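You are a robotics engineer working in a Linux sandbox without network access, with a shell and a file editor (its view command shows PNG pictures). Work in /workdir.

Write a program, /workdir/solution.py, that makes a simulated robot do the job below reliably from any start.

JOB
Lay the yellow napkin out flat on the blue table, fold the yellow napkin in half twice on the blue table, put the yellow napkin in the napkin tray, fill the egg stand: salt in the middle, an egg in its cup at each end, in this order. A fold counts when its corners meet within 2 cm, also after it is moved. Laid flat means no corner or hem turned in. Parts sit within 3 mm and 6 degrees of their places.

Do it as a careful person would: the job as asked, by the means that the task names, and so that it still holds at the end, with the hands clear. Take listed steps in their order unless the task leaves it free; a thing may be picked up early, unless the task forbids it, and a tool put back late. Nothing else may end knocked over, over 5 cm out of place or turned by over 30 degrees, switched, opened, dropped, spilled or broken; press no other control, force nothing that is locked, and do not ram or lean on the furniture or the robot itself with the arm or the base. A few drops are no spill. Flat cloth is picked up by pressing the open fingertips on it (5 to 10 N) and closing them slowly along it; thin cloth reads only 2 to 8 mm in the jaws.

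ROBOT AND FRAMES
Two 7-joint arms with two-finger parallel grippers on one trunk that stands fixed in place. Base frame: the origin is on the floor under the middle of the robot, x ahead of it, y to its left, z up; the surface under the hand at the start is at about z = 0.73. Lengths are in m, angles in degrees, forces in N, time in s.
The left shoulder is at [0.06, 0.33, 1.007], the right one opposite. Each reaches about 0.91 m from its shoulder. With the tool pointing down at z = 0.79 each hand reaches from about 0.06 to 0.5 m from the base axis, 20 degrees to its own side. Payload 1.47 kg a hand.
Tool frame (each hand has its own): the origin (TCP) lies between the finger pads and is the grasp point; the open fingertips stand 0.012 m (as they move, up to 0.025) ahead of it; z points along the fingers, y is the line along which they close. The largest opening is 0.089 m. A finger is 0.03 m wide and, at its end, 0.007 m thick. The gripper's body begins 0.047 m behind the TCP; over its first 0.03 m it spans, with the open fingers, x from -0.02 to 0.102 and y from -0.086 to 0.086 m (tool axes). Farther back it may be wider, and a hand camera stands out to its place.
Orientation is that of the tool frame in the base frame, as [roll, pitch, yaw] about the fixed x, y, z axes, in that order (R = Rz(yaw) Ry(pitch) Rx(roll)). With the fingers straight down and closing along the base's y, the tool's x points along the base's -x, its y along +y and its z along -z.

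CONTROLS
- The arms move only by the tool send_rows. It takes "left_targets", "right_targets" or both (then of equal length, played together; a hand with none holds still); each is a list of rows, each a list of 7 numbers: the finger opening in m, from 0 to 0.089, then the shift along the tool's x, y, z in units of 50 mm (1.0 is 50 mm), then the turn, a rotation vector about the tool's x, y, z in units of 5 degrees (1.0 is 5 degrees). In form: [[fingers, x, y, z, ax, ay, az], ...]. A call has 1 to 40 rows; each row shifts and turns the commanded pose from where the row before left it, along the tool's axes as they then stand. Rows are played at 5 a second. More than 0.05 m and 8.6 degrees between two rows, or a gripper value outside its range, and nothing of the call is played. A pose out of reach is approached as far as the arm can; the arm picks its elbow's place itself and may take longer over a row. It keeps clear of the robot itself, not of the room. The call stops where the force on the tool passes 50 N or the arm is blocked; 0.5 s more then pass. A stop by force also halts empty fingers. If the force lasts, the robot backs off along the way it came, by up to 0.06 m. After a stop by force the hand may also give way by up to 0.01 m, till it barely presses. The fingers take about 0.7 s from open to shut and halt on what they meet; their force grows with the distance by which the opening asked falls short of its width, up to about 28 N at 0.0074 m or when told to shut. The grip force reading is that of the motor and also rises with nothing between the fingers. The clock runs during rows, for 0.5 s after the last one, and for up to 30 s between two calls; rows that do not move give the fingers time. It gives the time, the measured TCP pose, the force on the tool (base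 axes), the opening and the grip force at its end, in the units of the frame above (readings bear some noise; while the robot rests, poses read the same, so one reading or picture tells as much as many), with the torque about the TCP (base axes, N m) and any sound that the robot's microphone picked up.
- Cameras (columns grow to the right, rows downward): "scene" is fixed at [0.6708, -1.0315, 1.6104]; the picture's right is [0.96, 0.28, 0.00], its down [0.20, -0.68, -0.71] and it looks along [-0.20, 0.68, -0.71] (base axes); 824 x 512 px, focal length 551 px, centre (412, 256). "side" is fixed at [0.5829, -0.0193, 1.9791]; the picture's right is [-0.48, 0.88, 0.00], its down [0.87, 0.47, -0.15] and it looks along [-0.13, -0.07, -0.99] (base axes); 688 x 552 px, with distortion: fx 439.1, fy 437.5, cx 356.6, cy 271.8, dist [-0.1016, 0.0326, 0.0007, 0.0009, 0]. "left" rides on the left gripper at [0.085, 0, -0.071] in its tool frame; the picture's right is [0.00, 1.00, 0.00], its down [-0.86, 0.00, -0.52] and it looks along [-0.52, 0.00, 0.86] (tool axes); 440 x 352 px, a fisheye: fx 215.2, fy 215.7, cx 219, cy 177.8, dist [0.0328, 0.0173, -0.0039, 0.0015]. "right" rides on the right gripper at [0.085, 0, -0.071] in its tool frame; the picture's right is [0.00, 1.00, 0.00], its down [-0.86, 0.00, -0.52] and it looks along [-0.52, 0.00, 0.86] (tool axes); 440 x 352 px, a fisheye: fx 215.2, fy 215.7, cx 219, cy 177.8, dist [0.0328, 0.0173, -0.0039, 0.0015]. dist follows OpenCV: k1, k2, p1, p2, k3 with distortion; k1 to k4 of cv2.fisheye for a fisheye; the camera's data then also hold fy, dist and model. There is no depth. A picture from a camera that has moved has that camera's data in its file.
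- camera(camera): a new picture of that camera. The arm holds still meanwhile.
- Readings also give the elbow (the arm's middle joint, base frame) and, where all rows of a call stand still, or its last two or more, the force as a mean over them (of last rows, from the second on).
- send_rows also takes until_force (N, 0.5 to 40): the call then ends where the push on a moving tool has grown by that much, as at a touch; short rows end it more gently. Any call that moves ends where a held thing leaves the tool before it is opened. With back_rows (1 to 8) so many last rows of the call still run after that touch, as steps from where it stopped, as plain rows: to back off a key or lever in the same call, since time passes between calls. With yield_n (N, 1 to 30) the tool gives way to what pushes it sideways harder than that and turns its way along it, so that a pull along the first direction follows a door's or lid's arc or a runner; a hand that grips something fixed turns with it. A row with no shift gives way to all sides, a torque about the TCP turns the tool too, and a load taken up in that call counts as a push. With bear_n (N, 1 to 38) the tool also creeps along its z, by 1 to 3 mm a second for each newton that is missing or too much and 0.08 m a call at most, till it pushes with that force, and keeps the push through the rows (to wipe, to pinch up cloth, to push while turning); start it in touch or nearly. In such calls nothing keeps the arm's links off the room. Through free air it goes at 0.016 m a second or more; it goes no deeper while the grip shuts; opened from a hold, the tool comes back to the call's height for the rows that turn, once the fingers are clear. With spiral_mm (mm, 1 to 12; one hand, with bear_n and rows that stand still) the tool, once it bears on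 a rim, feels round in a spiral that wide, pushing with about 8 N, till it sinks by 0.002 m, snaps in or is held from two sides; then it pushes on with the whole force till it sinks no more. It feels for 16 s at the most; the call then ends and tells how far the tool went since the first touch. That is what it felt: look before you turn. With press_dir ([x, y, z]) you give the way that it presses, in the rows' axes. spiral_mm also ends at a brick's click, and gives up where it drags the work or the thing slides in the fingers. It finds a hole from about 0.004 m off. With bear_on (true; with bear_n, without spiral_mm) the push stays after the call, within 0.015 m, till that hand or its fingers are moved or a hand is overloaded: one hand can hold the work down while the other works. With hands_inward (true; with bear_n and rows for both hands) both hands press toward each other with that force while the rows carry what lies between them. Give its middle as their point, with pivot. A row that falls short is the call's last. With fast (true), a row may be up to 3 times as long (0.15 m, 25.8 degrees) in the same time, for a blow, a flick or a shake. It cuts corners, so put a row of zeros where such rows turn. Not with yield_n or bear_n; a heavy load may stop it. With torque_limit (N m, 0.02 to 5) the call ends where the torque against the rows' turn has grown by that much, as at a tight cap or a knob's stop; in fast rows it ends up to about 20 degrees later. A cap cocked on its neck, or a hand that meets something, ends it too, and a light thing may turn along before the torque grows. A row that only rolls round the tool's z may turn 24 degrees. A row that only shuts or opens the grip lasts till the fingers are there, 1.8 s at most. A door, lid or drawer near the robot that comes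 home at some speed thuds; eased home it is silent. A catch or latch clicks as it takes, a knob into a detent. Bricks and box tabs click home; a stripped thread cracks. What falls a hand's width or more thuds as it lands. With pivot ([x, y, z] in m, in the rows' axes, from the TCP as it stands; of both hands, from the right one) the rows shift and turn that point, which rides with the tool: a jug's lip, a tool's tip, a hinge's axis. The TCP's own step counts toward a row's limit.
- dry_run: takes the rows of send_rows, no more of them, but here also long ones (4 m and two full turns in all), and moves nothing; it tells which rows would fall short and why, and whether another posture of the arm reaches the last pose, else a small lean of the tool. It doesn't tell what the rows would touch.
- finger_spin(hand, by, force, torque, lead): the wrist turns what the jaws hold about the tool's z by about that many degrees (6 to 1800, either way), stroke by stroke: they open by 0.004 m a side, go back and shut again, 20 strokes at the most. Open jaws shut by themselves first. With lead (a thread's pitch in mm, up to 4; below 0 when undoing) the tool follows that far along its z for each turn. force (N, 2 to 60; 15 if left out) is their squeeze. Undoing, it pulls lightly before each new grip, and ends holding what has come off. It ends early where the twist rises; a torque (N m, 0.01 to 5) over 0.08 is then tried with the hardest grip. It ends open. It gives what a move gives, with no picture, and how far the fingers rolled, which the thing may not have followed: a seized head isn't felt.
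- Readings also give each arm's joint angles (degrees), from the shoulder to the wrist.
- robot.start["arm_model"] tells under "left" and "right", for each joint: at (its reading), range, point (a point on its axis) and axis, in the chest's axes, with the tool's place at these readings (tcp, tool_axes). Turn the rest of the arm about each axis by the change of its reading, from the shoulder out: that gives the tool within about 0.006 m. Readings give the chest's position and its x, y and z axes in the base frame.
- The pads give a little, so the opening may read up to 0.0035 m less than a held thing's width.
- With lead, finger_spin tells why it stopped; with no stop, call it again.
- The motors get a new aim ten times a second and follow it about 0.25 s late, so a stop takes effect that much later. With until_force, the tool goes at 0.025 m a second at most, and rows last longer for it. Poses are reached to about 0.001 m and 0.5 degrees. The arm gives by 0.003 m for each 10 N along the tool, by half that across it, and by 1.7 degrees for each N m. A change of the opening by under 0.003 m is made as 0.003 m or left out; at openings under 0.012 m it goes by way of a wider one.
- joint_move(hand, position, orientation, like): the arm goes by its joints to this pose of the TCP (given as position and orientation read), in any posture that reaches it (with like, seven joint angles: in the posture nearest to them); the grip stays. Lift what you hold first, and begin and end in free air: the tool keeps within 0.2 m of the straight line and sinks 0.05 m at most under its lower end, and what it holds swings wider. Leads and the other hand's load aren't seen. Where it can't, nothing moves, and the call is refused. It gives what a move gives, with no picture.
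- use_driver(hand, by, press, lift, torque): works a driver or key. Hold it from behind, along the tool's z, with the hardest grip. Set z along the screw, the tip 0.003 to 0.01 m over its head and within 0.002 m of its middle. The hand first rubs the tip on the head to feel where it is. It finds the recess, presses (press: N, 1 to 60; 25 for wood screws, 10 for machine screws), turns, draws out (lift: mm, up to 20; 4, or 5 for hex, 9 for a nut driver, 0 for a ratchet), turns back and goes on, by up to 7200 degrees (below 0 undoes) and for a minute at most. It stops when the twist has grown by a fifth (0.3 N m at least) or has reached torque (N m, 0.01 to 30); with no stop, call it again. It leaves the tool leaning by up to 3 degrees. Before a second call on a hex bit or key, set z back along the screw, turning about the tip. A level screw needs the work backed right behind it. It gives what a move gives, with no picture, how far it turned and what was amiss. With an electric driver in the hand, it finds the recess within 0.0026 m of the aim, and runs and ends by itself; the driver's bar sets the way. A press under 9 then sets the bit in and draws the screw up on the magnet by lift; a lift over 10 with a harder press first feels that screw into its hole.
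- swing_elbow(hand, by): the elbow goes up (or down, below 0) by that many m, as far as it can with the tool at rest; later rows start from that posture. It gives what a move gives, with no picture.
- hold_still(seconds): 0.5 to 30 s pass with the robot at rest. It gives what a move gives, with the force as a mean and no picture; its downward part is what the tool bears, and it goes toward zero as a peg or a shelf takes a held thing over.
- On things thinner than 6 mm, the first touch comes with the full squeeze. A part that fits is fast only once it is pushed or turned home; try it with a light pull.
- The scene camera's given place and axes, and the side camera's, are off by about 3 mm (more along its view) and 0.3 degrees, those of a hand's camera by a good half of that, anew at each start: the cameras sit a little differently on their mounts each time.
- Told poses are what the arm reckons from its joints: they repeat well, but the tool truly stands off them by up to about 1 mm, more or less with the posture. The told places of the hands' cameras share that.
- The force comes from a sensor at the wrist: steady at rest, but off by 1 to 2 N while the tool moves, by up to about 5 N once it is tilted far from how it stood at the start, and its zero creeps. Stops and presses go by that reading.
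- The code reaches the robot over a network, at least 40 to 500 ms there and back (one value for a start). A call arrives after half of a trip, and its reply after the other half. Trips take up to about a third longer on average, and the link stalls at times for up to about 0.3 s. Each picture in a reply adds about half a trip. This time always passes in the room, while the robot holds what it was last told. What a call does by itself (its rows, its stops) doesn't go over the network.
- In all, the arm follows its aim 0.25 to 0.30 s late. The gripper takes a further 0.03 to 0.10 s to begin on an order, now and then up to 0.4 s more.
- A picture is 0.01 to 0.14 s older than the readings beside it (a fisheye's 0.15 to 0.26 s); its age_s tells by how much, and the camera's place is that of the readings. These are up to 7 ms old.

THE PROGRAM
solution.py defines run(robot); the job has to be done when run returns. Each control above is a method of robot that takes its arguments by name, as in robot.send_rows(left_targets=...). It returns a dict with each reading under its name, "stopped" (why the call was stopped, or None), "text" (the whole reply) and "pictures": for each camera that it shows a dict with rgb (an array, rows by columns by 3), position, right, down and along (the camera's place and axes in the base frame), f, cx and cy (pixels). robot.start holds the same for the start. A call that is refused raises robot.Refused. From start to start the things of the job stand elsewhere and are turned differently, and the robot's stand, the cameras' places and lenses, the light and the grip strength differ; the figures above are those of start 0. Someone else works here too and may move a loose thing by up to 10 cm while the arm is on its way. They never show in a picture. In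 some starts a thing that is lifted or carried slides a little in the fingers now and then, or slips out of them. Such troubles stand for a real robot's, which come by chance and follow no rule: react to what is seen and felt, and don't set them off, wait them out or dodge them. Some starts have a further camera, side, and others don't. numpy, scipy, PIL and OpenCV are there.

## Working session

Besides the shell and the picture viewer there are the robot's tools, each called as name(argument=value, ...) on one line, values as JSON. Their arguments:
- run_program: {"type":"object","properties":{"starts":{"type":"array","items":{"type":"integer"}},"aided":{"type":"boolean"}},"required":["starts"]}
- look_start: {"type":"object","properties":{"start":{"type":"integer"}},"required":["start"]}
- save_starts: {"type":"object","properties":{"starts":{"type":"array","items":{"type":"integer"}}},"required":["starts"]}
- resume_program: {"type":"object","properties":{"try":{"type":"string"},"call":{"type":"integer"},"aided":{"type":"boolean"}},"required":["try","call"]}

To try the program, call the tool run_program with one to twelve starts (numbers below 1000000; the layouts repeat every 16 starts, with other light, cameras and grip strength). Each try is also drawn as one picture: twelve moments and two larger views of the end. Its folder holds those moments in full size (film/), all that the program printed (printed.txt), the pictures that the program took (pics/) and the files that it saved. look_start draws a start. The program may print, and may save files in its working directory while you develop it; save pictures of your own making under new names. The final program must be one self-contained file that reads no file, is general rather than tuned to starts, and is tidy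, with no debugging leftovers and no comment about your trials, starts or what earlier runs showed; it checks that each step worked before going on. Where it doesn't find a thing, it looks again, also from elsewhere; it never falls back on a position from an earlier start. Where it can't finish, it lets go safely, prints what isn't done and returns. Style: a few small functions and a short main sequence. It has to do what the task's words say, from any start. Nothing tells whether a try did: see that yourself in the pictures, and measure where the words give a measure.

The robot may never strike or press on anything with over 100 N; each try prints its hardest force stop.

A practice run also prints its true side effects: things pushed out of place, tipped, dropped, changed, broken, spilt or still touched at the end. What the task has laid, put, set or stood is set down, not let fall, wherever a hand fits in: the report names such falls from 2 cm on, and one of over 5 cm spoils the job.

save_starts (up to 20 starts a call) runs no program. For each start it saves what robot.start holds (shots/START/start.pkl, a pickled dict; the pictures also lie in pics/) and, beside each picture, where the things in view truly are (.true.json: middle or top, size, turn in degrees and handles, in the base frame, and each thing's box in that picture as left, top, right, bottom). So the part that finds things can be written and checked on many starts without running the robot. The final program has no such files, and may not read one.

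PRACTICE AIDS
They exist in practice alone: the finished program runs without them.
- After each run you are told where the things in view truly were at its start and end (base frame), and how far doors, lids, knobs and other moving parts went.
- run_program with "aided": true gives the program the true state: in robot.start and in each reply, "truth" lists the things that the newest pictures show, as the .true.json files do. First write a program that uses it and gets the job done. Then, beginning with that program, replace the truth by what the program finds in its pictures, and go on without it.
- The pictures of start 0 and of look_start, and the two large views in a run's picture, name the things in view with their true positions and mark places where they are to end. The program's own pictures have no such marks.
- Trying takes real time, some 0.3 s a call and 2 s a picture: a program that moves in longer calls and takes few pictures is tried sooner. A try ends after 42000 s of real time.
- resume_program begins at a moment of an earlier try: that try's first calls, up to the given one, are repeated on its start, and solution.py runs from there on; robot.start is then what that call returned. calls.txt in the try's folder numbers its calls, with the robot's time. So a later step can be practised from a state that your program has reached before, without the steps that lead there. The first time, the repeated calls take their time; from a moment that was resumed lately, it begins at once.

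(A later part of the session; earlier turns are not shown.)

```bash
cd /workdir; cat src/g_cloth.py src/h_fold.py src/y_debug.py src/z_main.py
```

```text
# ---------------------------------------------------------------- handling cloth

HELD = 0.0011           # the jaws read more than this with cloth between them
MARGIN = 0.008          # from the cloth's edge to the finger that starts outside it
TUNE = dict(bite=0.032, slow=True, fold_bite=0.03, tilted=False, stow_bite=0.04, corner=True, high=0.09)
# Ways to let go: the hand's lean, its opening, and its distances from the end and heights as it leaves.
STROKE = 0, 0.03, (-0.013, 0.003), (-0.05, 0.003), (-0.05, 0.04), (-0.05, 0.11)
PLAIN = 0, 0.02, (-0.005, 0.005), (-0.015, 0.01), (-0.02, 0.04), (-0.02, 0.11)
DRAW = 35, 0.02, (0, 0.005), (-0.02, 0.035), (-0.04, 0.07), (-0.04, 0.11)
LEANS = Rotation.from_euler('YX', sorted(itertools.product(range(-25, 46, 5), (0, -4, 4, -8, 8)),
                                         key=lambda lean: abs(lean[0]) + 4 * abs(lean[1])), degrees=True).as_matrix()


def tips_at(xy, height, axes, opening):
    """The pose that puts the fingertips over this place, with the hand's lowest point so high above the table."""
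    p = at(xy, 0) - TIPS * axes[:, 2]
    return p + UP * (TABLE + height - hand_points(p, axes, opening)[:, 2].min()), axes, opening


class Grip:
    """A pinch across the cloth's edge: one finger starts just outside it, the other stands a bite inside."""

    def __init__(self, hand, site, yaw, bite):
        self.hand, self.site, self.yaw, self.bite = hand, site, yaw, bite
        self.opening, self.start, self.xy = self.layout()
        choices = down(yaw) @ LEANS
        reached = in_reach(hand, at(self.start, TABLE + 0.005) - TIPS * choices[..., 2], choices)
        self.axes, self.reached = choices[reached.argmax()], reached.any()

    def layout(self):
        """The opening with which the fingers come down, their middle then, and the place where they meet."""
        return self.bite + MARGIN, self.site.xy + self.site.inward * (self.bite - MARGIN) / 2, self.site.xy + self.site.inward * self.bite

    def pose(self, xy, height, opening):
        """The hand over this place; of leaning fingers, the low corners count."""
        return tips_at(xy - self.axes[:2, 0] * np.clip(-0.03 * self.axes[2, 0], -0.01, 0.01), height, self.axes, opening)

    def open(self, height):
        return self.pose(self.start, height, self.opening)

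    def shut(self, height):
        return self.pose(self.xy, height, 0.0)

    def cost(self, table):
        room = table.leeway(hand_points(*self.open(0)))
        if not self.reached or room < 0.002 or self.site.xy[0] < table.front - 0.002:
            return np.inf
        return 4 * abs(self.axes[2, 1]) + 0.6 * abs(self.axes[2, 0]) + 30 * max(0, 0.008 - room)


class Pleat(Grip):
    """A pinch with both fingers on the cloth, which gathers a bite from either side."""

    def layout(self):
        return 2 * self.bite, self.site.xy, self.site.xy


def grips_at(table, hand, site, bite, kind=Grip):
    """The ways in which this hand can pinch at a site, each with its cost."""
    yaws = SIDE[hand] * ((SIDE[hand] * (bearing(site.inward) + 90) + 5) % 180 - 5 + np.array([0, 180]))
    grips = [kind(hand, site, yaw, bite) for yaw in yaws if abs(yaw) < 328]
    return [(cost, grip) for cost, grip in ((grip.cost(table), grip) for grip in grips) if cost < np.inf]


class Bar:
    """One or two grips that move as a whole; facing along its yaw, the left hand is on the left."""

    def __init__(self, grips, yaw=None):
        self.grips, self.hands = grips, [g.hand for g in grips]
        self.middle, self.span = np.mean([g.xy for g in grips], 0), np.linalg.norm(grips[0].xy - grips[-1].xy)
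        self.yaw = (bearing(grips[0].xy - grips[1].xy) + 90) % 360 - 180 if yaw is None else yaw

    def pose(self, middle, height, yaw, opening=0.0, lean=np.eye(3)):
        poses = {}
        for g in self.grips:
            xy = middle + turn(UP, yaw - self.yaw)[:2, :2] @ unit(g.xy - self.middle) * self.span / 2
            axes = reaching(g.hand, at(xy, TABLE + height) + lean @ UP * TIPS, g.yaw + yaw - self.yaw, lean)
            poses[g.hand] = tips_at(xy, height, axes, opening)
        return poses

    def can_turn(self, yaw):
        return all(-8 < SIDE[g.hand] * (g.yaw + yaw - self.yaw) < 328 for g in self.grips)

    def laying(self, end, yaw, way, path, release, floor=0.0):
        """Poses that lead along this way to the end and let go there."""
        degrees, opening, *leaving = release
        lean = turn(at(normal(way), 0), degrees)
        return [self.pose(end - back * way, floor + height, yaw, width, lean)
                for steps, width in (((*path, (0, 0.005)), 0.0), (leaving, opening)) for back, height in steps]

    def can(self, arms, table, legs):
        """Whether the hands reach the cloth and then these poses, clear of each other and of the things."""
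        above, on = ({g.hand: g.open(height) for g in self.grips} for height in (0.12, 0))
        return all(is_clear(table, leg) for leg in (on, *legs)) and arms.can(above, on, above, legs[0], legs[-3])


def is_clear(table, poses):
    """Whether hands in these poses are clear of the things and of each other."""
    bodies = [hand_points(*pose) for pose in poses.values()]
    return table.leeway(np.concatenate(bodies)) > 0.002 and (len(bodies) == 1 or spatial.distance.cdist(*bodies).min() > 0.008)


def holding(arms, hands):
    return [h for h in hands if arms.width(h) > HELD]


def let_go(arms, hands):
    arms.move({'rows': 2, **{h: (None, None, 0.035) for h in hands}}, {'step': 0.02, **{h: (arms.position(h) + UP * 0.04,) for h in hands}},
              {h: (at(arms.position(h), max(CLEAR, arms.position(h)[2] + 0.04)),) for h in hands})


def pinch(arms, grips):
    """Gathers the cloth between the fingers and lifts it a little. Gives the grips that failed, and then lets go."""
    hands, each = [g.hand for g in grips], lambda pose: {g.hand: pose(g) for g in grips}
    if arms.travel(each(lambda g: g.open(0.12))) or arms.move(each(lambda g: g.open(0.02)), {**each(lambda g: g.open(0.003)), 'step': 0.009}):
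        let_go(arms, hands)
        return grips
    if TUNE['slow']:
        arms.move({'rows': 6, **each(lambda g: ())}, bear_n=10)
        arms.move({'rows': round(grips[0].opening / 0.005),
                   **each(lambda g: (arms.position(g.hand) + at(g.xy - g.start, 0), None, 0.0))}, bear_n=10)
    else:
        arms.move({'rows': 3}, {'rows': 4, **each(lambda g: g.shut(0.003))}, bear_n=6)
    widths = np.array([arms.width(h) for h in hands])
    arms.move(each(lambda g: (g.shut(0.025)[0] + at(g.xy - g.start, 0) * 0.6,)), step=0.012)
    log('pinch', TUNE['slow'], [(g.hand[0], np.round(g.xy, 3).tolist(), round(g.yaw), np.round(g.axes[2, :2], 2).tolist()) for g in grips], widths, np.array([arms.width(h) for h in hands]))
    peek(arms, hands, 'lift')
    failed = [g for g in grips if g.hand not in holding(arms, hands)]
    if failed:
        arms.move(each(lambda g: g.shut(0.004)), step=0.015)
        arms.move({'rows': 2}, {'rows': 5, **each(lambda g: g.open(0.002))}, bear_n=5)
        arms.move({**each(lambda g: g.open(0.04)), 'step': 0.02}, each(lambda g: g.open(0.12)))
    return failed


def lift(arms, bar, over, goal, yaw, hang):
    """Raises the napkin over this place and takes it, turning, to the goal."""
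    stages = (0.7 * bar.middle + 0.3 * over, 0.4, 0), (0.3 * bar.middle + 0.4 * over + 0.3 * goal, 0.8, 0.25), ((over + goal) / 2, 1, 0.6), (goal, 1, 1)
    return arms.move(*(bar.pose(xy, share * hang, bar.yaw + part * (yaw - bar.yaw)) for xy, share, part in stages), step=0.04)


def stretch(arms, bar, middle, height, yaw):
    """Draws the hands apart till the cloth between them is taut."""
    bar.span = max(bar.span, min(bar.span + 0.2, CLOTH - 0.012))
    arms.move(bar.pose(middle, height, yaw), step=0.005, until_force=2)
    tips = [arms.position(h) + TIPS * arms.axes(h)[:, 2] for h in HANDS]
    bar.span = np.linalg.norm(tips[0] - tips[1]) - 0.005
    log('stretched', bar.span, arms.state['left_force'], arms.state['right_force'], [arms.width(h) for h in HANDS], napkin(arms, True))


def lay(arms, legs):
    *path, end, opened, stroked, raised, clear = legs
    arms.move(*path, {**end, 'step': 0.015}, {'rows': 1}, step=0.035)
    peek(arms, list(end), 'laid')
    truth(arms, 'laid')
    arms.move({**opened, 'rows': 2}, {'rows': 1})
    peek(arms, list(end), 'open')
    arms.move({**stroked, 'step': 0.01}, {**raised, 'step': 0.02}, clear)


def trailing(hang):
    """Distances from the end, and heights, that lower a napkin that hangs so far and drag it a little."""
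    return (hang + 0.05, hang + 0.01), (hang - 0.03, hang - 0.04), (0.04, 0.03)


def spreading(patch, bar, whole):
    """How far the napkin hangs from this bar, where the bar starts to lay it in the patch, and its poses from there."""
    hang = np.hypot(CLOTH, 0 if whole else CLOTH - 2 * INSET - bar.span) - bar.grips[0].bite
    side = sum(SIDE[g.hand] * g.site.corner for g in bar.grips) * max(0, 0.12 - bar.span / 2) * (bar.span > 0)
    end = patch.point(min(hang - CLOTH / 2, 0.76 - patch.centre[0]), side)
    return hang, end - (hang + 0.05) * patch.away, bar.laying(end, patch.yaw, patch.away, trailing(hang), STROKE)


def choose_bar(arms, table, patch, outline, avoid, chance):
    """The grips that promise to open the napkin most, and whether they hold a whole hem."""
    sites = outline.sites()
    bite = TUNE['bite'] if outline.spread > 0.35 else 0.04
    luck = [chance() - 1.5 * sum(np.linalg.norm(s.xy - xy) < 0.02 for xy in avoid)
            - 0.4 * ramp((s.xy - patch.centre) @ patch.away, 0.06, 0.14) * (1 - s.corner) for s in sites]
    options = {h: [grips_at(table, h, site, bite) for site in sites] for h in HANDS}
    choices = []
    for i, j in itertools.combinations(range(len(sites)), 2):
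        if 0.1 < np.linalg.norm(sites[i].xy - sites[j].xy) < 0.35:
            worth, whole = outline.worth(sites[i], sites[j])
            for left, right in ((i, j), (j, i)):
                for (cost, a), (more, b) in itertools.product(options['left'][left], options['right'][right]):
                    bar = Bar([a, b])
                    if abs(bar.yaw) < 115 and bar.can_turn(patch.yaw):
                        choices.append((worth + luck[i] + luck[j] - cost - more - abs(bar.yaw) / 200, bar, whole))
    for hand, (i, site) in itertools.product(HANDS, enumerate(sites)):
        choices += [(0.8 * site.corner + 0.3 * site.tip + luck[i] - cost - 0.5, Bar([grip], patch.yaw), False) for cost, grip in options[hand][i]]
    for merit, bar, whole in sorted(choices, key=lambda choice: -choice[0]):
        if bar.can(arms, table, spreading(patch, bar, whole)[2]):
            log('BAR', merit, 'whole' if whole else '', round(bar.yaw), bar.span, [round(float(g.site.corner), 2) for g in bar.grips],
                'flip', [round(float(g.site.inward @ heading(bar.yaw)), 1) for g in bar.grips])
            mark(outline, bar)
            return bar, whole
    raise Failed('there is no room to take hold of the napkin')


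def make_room(arms, patch, bar):
    """Takes a hand that is not part of the bar out of the way."""
    for hand in set(HANDS) - set(bar.hands):
        arms.travel({hand: (at(arms.position(hand), max(arms.position(hand)[2] + 0.03, CLEAR)), None, OPEN)}, {hand: aside(hand, patch.centre)})


def spread(arms, table, patch, outline, avoid, chance):
    """Lifts the napkin, draws it taut and lays it down moving away from the robot. Gives the places where a pinch failed."""
    bar, whole = choose_bar(arms, table, patch, outline, avoid, chance)
    make_room(arms, patch, bar)
    failed = pinch(arms, bar.grips)
    if failed:
        return [g.site.xy for g in failed]
    hang, start, _ = spreading(patch, bar, whole)
    bar.span *= 0.98
    lift(arms, bar, outline.middle, start, patch.yaw, hang + 0.01)
    if len(holding(arms, bar.hands)) == 2:
        stretch(arms, bar, start, hang + 0.01, patch.yaw)
    held = [g for g in bar.grips if g.hand in holding(arms, bar.hands)]
    if not held:
        let_go(arms, bar.hands)
        return []
    if len(held) < len(bar.grips):
        log('LOST ONE')
        bar, whole = Bar(held, bar.yaw), False
        make_room(arms, patch, bar)
    lay(arms, spreading(patch, bar, whole)[2])
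    return []


# ---------------------------------------------------------------- sliding, folding and stowing

LOOSEN = 0, 0.04, (-0.017, 0.004), (-0.015, 0.012), (-0.015, 0.04), (-0.015, 0.11)
TILTED = 25, 0.035, (-0.012, 0.004), (-0.015, 0.012), (-0.02, 0.04), (-0.02, 0.11)
SHUT = 0.012            # the opening of fingers that press on the cloth


def swept(corners, goal, spin, bow=np.zeros(2)):
    """The places that these points pass as their middle goes to the goal, bowing aside, and they turn about it."""
    middle = corners.mean(0)
    return np.array([middle + share * (goal - middle) + np.sin(np.pi * share) * bow + (corners - middle) @ turn(UP, share * spin)[:2, :2].T
                     for share in np.linspace(0, 1, 7)])


def slide(arms, table, outline, way, centre, spins):
    """Presses the napkin with both hands, brings it to this centre and turns it by one of the spins; gives that spin."""
    corners = outline.facing(-way)
    shift = (centre - corners.mean(0)) @ way
    for spin in spins:
        goal = centre + (max(0, table.front + 0.02 - swept(corners, centre, spin)[-1, :, 0].min()), 0)

        def clearance(bow):
            rims = np.concatenate([resample(stage, 60) for stage in swept(corners, goal, spin, bow)])
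            return min(0.012, table.room(rims).min(), rims[:, 0].min() - table.front) - 0.05 * np.linalg.norm(bow)
        stages = swept(corners, goal, spin, max(np.mgrid[-0.09:0.04:0.03, -0.04:0.05:0.02].reshape(2, -1).T, key=clearance))
        depths = (0.4, 0.6)[::int(np.sign(spin))] if abs(spin) > 30 else (0.7 if shift > 0 else 0.2,) * 2
        weights = {h: np.array([(1 - depth) * side, (1 - depth) * (1 - side), depth * (1 - side), depth * side])
                   for h, depth, side in zip(HANDS, depths, (0.88, 0.12))}

        def pose(stage, height):
            spots = {h: weights[h] @ stages[stage] for h in HANDS}
            return {h: tips_at(xy, height, reaching(h, at(xy, TABLE + TIPS + height), 180 * SIDE[h] + spin * (stage / 6 - 0.5)), SHUT) for h, xy in spots.items()}
        path = [pose(stage, 0) for stage in range(7)]
        if all(is_clear(table, leg) for leg in path) and arms.can(pose(0, 0.12), *path[::2]):
            log('SLIDE', spin, goal - corners.mean(0))
            if not (arms.travel(pose(0, 0.12)) or arms.move(pose(0, 0.02), {**pose(0, 0.004), 'step': 0.009})):
                arms.move({'rows': 6, **{h: () for h in HANDS}}, bear_n=4)
                sunk = {h: UP * (arms.position(h)[2] - path[0][h][0][2]) for h in HANDS}
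                arms.move(*({h: (p + sunk[h], axes) for h, (p, axes, _) in leg.items()} for leg in path[1:]), step=0.015, bear_n=4)
            arms.move({'step': 0.015, **{h: (arms.position(h) + UP * 0.03,) for h in HANDS}}, {h: (arms.position(h) + UP * 0.11,) for h in HANDS})
            truth(arms, 'slid')
            return spin
    raise Failed('there is no room to slide the napkin')


def near_ends(outline, a, b, insets):
    """Two sites on the rim, these distances from the ends of the side from a to b."""
    along = unit(b - a)
    return [Site(0, outline.nearest(xy), normal(along), 1.0, 1.0) for xy in (a + insets[0] * along, b - insets[1] * along)]


def fold(arms, table, outline, way, insets, weights):
    """Takes the near side by both ends and lays it on the far side. The weights tell which end has to meet best."""
    (a, b, c, d), bite = outline.facing(-way), TUNE['fold_bite']
    sites, targets = near_ends(outline, a, b, insets), [s.xy for s in near_ends(outline, c, d, insets[::-1])][::-1]
    yaw = bearing(targets[0] - targets[1]) - 90
    pairs = itertools.product(*(grips_at(table, h, site, bite) for h, site in zip(HANDS, sites)))
    for (_, g), (_, h) in sorted(pairs, key=lambda pair: sum(cost - 0.0005 * abs(grip.yaw) for cost, grip in pair)):
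        bar = Bar([g, h])
        end = weights @ (targets - np.outer((1, -1), heading(yaw + 90)) * bar.span / 2) - (bite - 0.011) * heading(yaw)
        length = np.linalg.norm(end - bar.middle)
        path = (0.75 * length, 0.07), (0.5 * length, 0.115), (0.25 * length, 0.08), (0.015, 0.03)
        legs = bar.laying(end, yaw, unit(end - bar.middle), path, TILTED if TUNE['tilted'] else LOOSEN)
        if bar.can_turn(yaw) and bar.can(arms, table, legs):
            mark(outline, bar)
            log('FOLD', TUNE, 'end', end, 'yaw', yaw, 'span', bar.span, 'targets', np.array(targets), 'sites', np.array([s.xy for s in sites]))
            truth(arms, 'before')
            if pinch(arms, bar.grips):
                return False
            truth(arms, 'lifted')
            lay(arms, legs)
            truth(arms, 'released')
            return True
    raise Failed('there is no room to fold the napkin')


def towing(table, start, yaw, end, way, trail):
    """Curves that tow the napkin from the start to the end so that it comes to lie this way: (cost, places, its yaws)."""
    t = np.linspace(0, 1, 25)[:, None]
    for lead, swing, run in itertools.product((0.06, 0.12, 0.2, 0.3), (-60, -30, 0, 30, 60), (0.1, 0.2, 0.3, 0.4)):
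        path = (1 - t) ** 3 * start + 3 * t * (1 - t) * ((1 - t) * (start + lead * heading(yaw + swing)) + t * (end - run * way)) + t ** 3 * end
        yaws, sharpest = [yaw], 0
        for step in np.diff(path, axis=0):
            sharpest = max(sharpest, abs(wrapped(bearing(step) - yaws[-1])))
            yaws.append(yaws[-1] + np.degrees(cross(heading(yaws[-1]), step) / trail))
        astray = max(0, table.front + 0.08 - path[:, 0].min()) + 0.3 * max(0, path[:, 0].max() - 0.7)
        yield abs(wrapped(yaws[-1] - bearing(way))) + max(0, sharpest - 60) + 0.2 * sharpest + 1000 * astray, path, yaws


def stow(arms, table, patch, outline, crease, closed):
    """Raises the folded napkin by the corner from which all its layers hang, and tows it over the tray's rim."""
    corners, bite, tray, high = outline.quadrangle(), TUNE['stow_bite'], table.one('tray'), TUNE['high']
    if TUNE['corner']:
        corner, half, base = corners[np.argmax(corners @ closed)], CLOTH / 4 * np.sqrt(2), 45
        site = Site(0, outline.nearest(corner), unit(corners.mean(0) - corner), 1.0, 1.0)
    else:
        (a, b, c, d), half, base = outline.facing(crease), CLOTH / 4, 0
        site = Site(0, outline.nearest((a + b) / 2), normal(unit(b - a)), 0.0, 0.0)
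    ways = [heading(tray.yaw + base + 90 * k) for k in range(4)]
    tows = [tow for way in ways for tow in towing(table, site.xy + bite * site.inward, bearing(-site.inward), tray.xy + way * (half - bite + 0.008), way, 0.135 if high < 0.15 else 0.05)]
    for (cost, path, yaws), (_, grip) in itertools.product(sorted(tows, key=lambda tow: tow[0])[:20], grips_at(table, 'right', site, bite)):
        bar = Bar([grip], yaws[0])
        gone = np.r_[0, np.cumsum(np.linalg.norm(np.diff(path, axis=0), axis=1))]
        heights = np.minimum(high, np.minimum(0.03 + 1.5 * gone, 0.013 + 0.9 * (gone[-1] - gone)))
        legs = [bar.pose(*stage) for stage in zip(path[1:-1], heights[1:], yaws[1:])] + bar.laying(path[-1], yaws[-1], heading(yaws[-1]), (), LOOSEN, 0.008)
        if bar.can_turn(min(yaws)) and bar.can_turn(max(yaws)) and bar.can(arms, table, legs):
            mark(outline, bar)
            log('STOW', TUNE, 'cost', cost, 'tray', tray.xy, tray.yaw, 'turn', yaws[-1] - yaws[0])
            make_room(arms, patch, bar)
            truth(arms, 'before')
            if pinch(arms, [grip]):
                return False
            truth(arms, 'lifted')
            for part in (legs[:8], legs[8:13], legs[13:18]):
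                arms.move(*part, step=0.025)
                truth(arms, 'towed')
            lay(arms, legs[18:])
            truth(arms, 'stowed')
            return True
    raise Failed('there is no room to lay the napkin in the tray')

# ---- debugging
ARMS = []
NOTES = [0]
RNG = []
LAST = []


def log(*items):
    def short(v):
        if isinstance(v, (float, np.floating)):
            return f'{v:.3f}'
        if isinstance(v, np.ndarray):
            return str(np.round(v, 4).tolist())
        if isinstance(v, dict) and 'own_corners' in v:
            return f"own={v['own_corners']} top={v['top_z']} open={v['lies_open']}"
        return v.split('; the commanded')[0][:200] if isinstance(v, str) else str(v)
    with open('log.txt', 'a') as f:
        f.write(f"{ARMS[0].state['time']:6.1f} " + ' '.join(short(v) for v in items) + '\n')


def napkin(arms, fresh=False):
    if fresh:
        arms.state.update(arms.robot.camera(camera='scene'))
    t = arms.state.get('truth') or []
    found = [o for o in (t['things'] if isinstance(t, dict) else t) if o['name'] == 'yellow napkin']
    return found[0] if found else None


SCENES = [(.67, -1.03), (.76, -1.04), (.48, .76), (.62, .54), (.76, .59), (.15, -.87), (.75, -.92), (.71, .47), (.5, 1.14), (.01, .42), (.7, .74), (.63, 1.24), (.72, -.97), (.72, -.93), (.61, .96), (.76, .96)]


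def layout():
    return int(np.linalg.norm(np.array(SCENES) - ARMS[0].robot.start['pictures']['scene']['position'][:2], axis=1).argmin())


def retune(stage):
    order = [0, 1, 2, 3, 4, 5, 6, 7, 9, 10, 14, 15, 8, 11, 12, 13]
    k = order.index(layout())
    TUNE.update(fold_bite=(0.024, 0.033, 0.044)[(k + stage * (1 + k // 6)) % 3], tilted=bool((k // 3 + stage) % 2))
    TUNE['corner'], TUNE['high'] = ((True, 0.09), (False, 0.075), (False, 0.19))[(k + k // 3) % 3]


def truth(arms, tag):
    n = napkin(arms, True)
    if n:
        c = np.array(n['own_corners'])
        log('TRUTH', tag, 'apart', round(1000 * spatial.distance.pdist(c).max()), n)
        return c


def shot(arms, hand, tag):
    NOTES[0] += 1
    im = cv2.resize(arms.picture(hand)['rgb'][20:290, 70:370, ::-1], None, fx=2, fy=2, interpolation=cv2.INTER_CUBIC)
    cv2.imwrite(f'shot_{NOTES[0]:02d}_{tag}.png', im)


def mark(o, bar):
    name, im, px = LAST
    for g in bar.grips:
        cv2.arrowedLine(im, px(g.start - g.site.inward * g.opening / 2), px(g.start + g.site.inward * g.opening / 2), (0, 0, 255) if g.hand == 'right' else (255, 0, 0), 3, tipLength=.3)
    cv2.putText(im, str(list(TUNE.values())[2:]), (5, 478), 0, .8, (0, 0, 0), 2)
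    cv2.imwrite(name, im)


def peek(arms, hands, tag):
    NOTES[0] += 1
    crops = [arms.picture(h)['rgb'][140:290, 145:295, ::-1] for h in hands]
    im = cv2.resize(np.hstack(crops + [np.zeros_like(crops[0])] * (2 - len(crops))), None, fx=2, fy=2, interpolation=cv2.INTER_CUBIC)
    cv2.putText(im, f"{arms.state['time']:.0f} {tag} {[round(arms.width(h) * 1000, 1) for h in hands]}", (5, 290), 0, .8, (0, 255, 0), 2)
    cv2.imwrite(f'peek_{NOTES[0]:02d}_{tag}.png', im)


def note(arms, o):
    pic = o.view.pic
    view = Overhead(pic, o.view.xy.mean((0, 1)), 0.26)
    im = np.ascontiguousarray(cv2.remap(pic['rgb'], view.uv, None, cv2.INTER_CUBIC)[::-1, ::-1, ::-1])
    px = lambda p: tuple(int(round(x)) for x in (np.array(im.shape[1::-1]) - 1 - (np.asarray(p[:2]) - view.origin)[::-1] / view.cell))
    for i in o.tips:
        if o.corner(i) > 0:
            cv2.putText(im, f'{o.corner(i):.1f}', px(o.rim[i]), 0, .7, (255, 255, 255), 2)
    n = napkin(arms, True)
    for p in n['own_corners'] if n else []:
        cv2.drawMarker(im, px(p), (0, 255, 0), 0, 12, 2)
    cv2.putText(im, f"t={arms.state['time']:.0f} a={o.spread:.2f}", (5, 510), 0, 1, (0, 0, 0), 2)
    NOTES[0] += 1
    cv2.imwrite(f'nap_{NOTES[0]:02d}.png', im)
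    LAST[:] = f'nap_{NOTES[0]:02d}.png', im, px
    log('view', NOTES[0], o.spread, np.round(o.sides(), 3), np.round(o.blunt() * 1000), n)
    log('quad', o.quadrangle())
    log('joints', *(np.round(arms.state[h + '_joint angles']).astype(int) for h in HANDS))


def note_things(arms, view, found, merit):
    pic = [p for p in arms.state['pictures'].values()][-1]
    im = np.ascontiguousarray(cv2.remap(pic['rgb'], view.uv, None, cv2.INTER_CUBIC)[..., ::-1])
    names = {'cup': 'egg cup', 'egg': 'boiled egg', 'salt': 'salt shaker', 'holder': 'pulp egg holder', 'stand': 'egg stand', 'tray': 'tray'}
    NOTES[0] += 1
    for t in found:
        cv2.polylines(im, [np.round((view.silhouette(t.body()) - view.origin) / view.cell * 8).astype(np.int32)[:, ::-1]], True, (0, 0, 255), 1, cv2.LINE_AA, 3)
        T = arms.state.get('truth') or []
        T = [o.get('centre', o.get('top')) for o in (T['things'] if isinstance(T, dict) else T) if o['name'] == names[t.kind]]
        error = min((t.xy - c[:2] for c in T), key=np.linalg.norm) * 1000 if T else None
        log('seen', NOTES[0], t.kind, t.xy, t.foot, 'lying' if t.lying else '', round(t.yaw), merit, 'err', None if error is None else np.round(error, 1))
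    cv2.imwrite(f'thing_{NOTES[0]:02d}.png', im[::-1, ::-1])


def seated(arms):
    T = arms.state.get('truth') or []
    T = T['things'] if isinstance(T, dict) else T
    stand = [o['centre'] for o in T if o['name'] == 'egg stand']
    if not stand:
        return 'no stand in truth'
    rel = lambda o: np.round((np.array(o['centre']) - stand[0]) * 1000).astype(int).tolist()[:2]
    return ' '.join(f"{o['name'].split()[-1]}{rel(o)}z{o['foot_top_z'][0]}t{o['tilt']}".replace(' ', '') for o in T
                    if o['name'] in ('egg cup', 'boiled egg', 'salt shaker') and abs(rel(o)[0]) < 40)


def run(robot):
    arms = Arms(robot)
    ARMS.append(arms)
    try:
        table = Table(arms)
        patch = choose_patch(table)
        log('PATCH', patch.centre, patch.yaw, 'front', table.front, 'tray', table.one('tray').xy, table.one('tray').yaw)
        if any(t.kind in RADIUS and t.foot == TABLE and gap(patch.corners, t.xy) < 0.06 for t in table.things):
            calibrate(arms, table)
            clear_patch(arms, table, patch)
        avoid, rng = [], np.random.default_rng(0)
        for attempt in range(9):
            outline = view_napkin(arms, table, patch.centre)
            if outline.is_flat() or attempt > 4 and outline.spread > 0.93:
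                break
            if attempt == 8:
                return
            failed = spread(arms, table, patch, outline, avoid, lambda: rng.uniform(0, 0.2))
            avoid = avoid + failed if failed else []
        calibrate_right(arms, outline.middle)
        outline = view_napkin(arms, table, outline.middle)
        a, b, c, d = corners = outline.facing(-patch.away)
        skew = bearing(a + d - b - c) - 90 - patch.yaw
        if corners[:, 0].min() < table.front + 0.014 or np.linalg.norm(corners.mean(0) - patch.centre) > 0.03 or abs(skew) > 10:
            slide(arms, table, outline, patch.away, patch.centre, [-skew, 0])
            outline = view_napkin(arms, table, patch.centre)

        def twice(step):
            nonlocal outline
            for attempt in range(2):
                done = step()
                outline = view_napkin(arms, table, patch.centre)
                if done:
                    return done
            raise Failed('twice')
        retune(0)
        twice(lambda: fold(arms, table, outline, patch.away, (INSET, INSET), np.array([0.5, 0.5])))
        spin = twice(lambda: slide(arms, table, outline, patch.away, patch.centre, (75, 60, 50, -75, -60, -50)))
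        side = int(np.sign(spin))
        way = heading(patch.yaw + spin - 90 * side)
        retune(1)
        twice(lambda: fold(arms, table, outline, way, (0.028, INSET)[::side], np.array([1.0, 0.0][::side])))
        table.survey(arms, {'right': ['tray']})
        for attempt in range(2):
            done = stow(arms, table, patch, outline, -way, -way - side * normal(way))
            outline = view_napkin(arms, table, table.one('tray').xy if done else patch.centre)
            if done:
                break
    except Exception:
        import traceback
        log(*traceback.format_exc().split('\n')[-6:])
```

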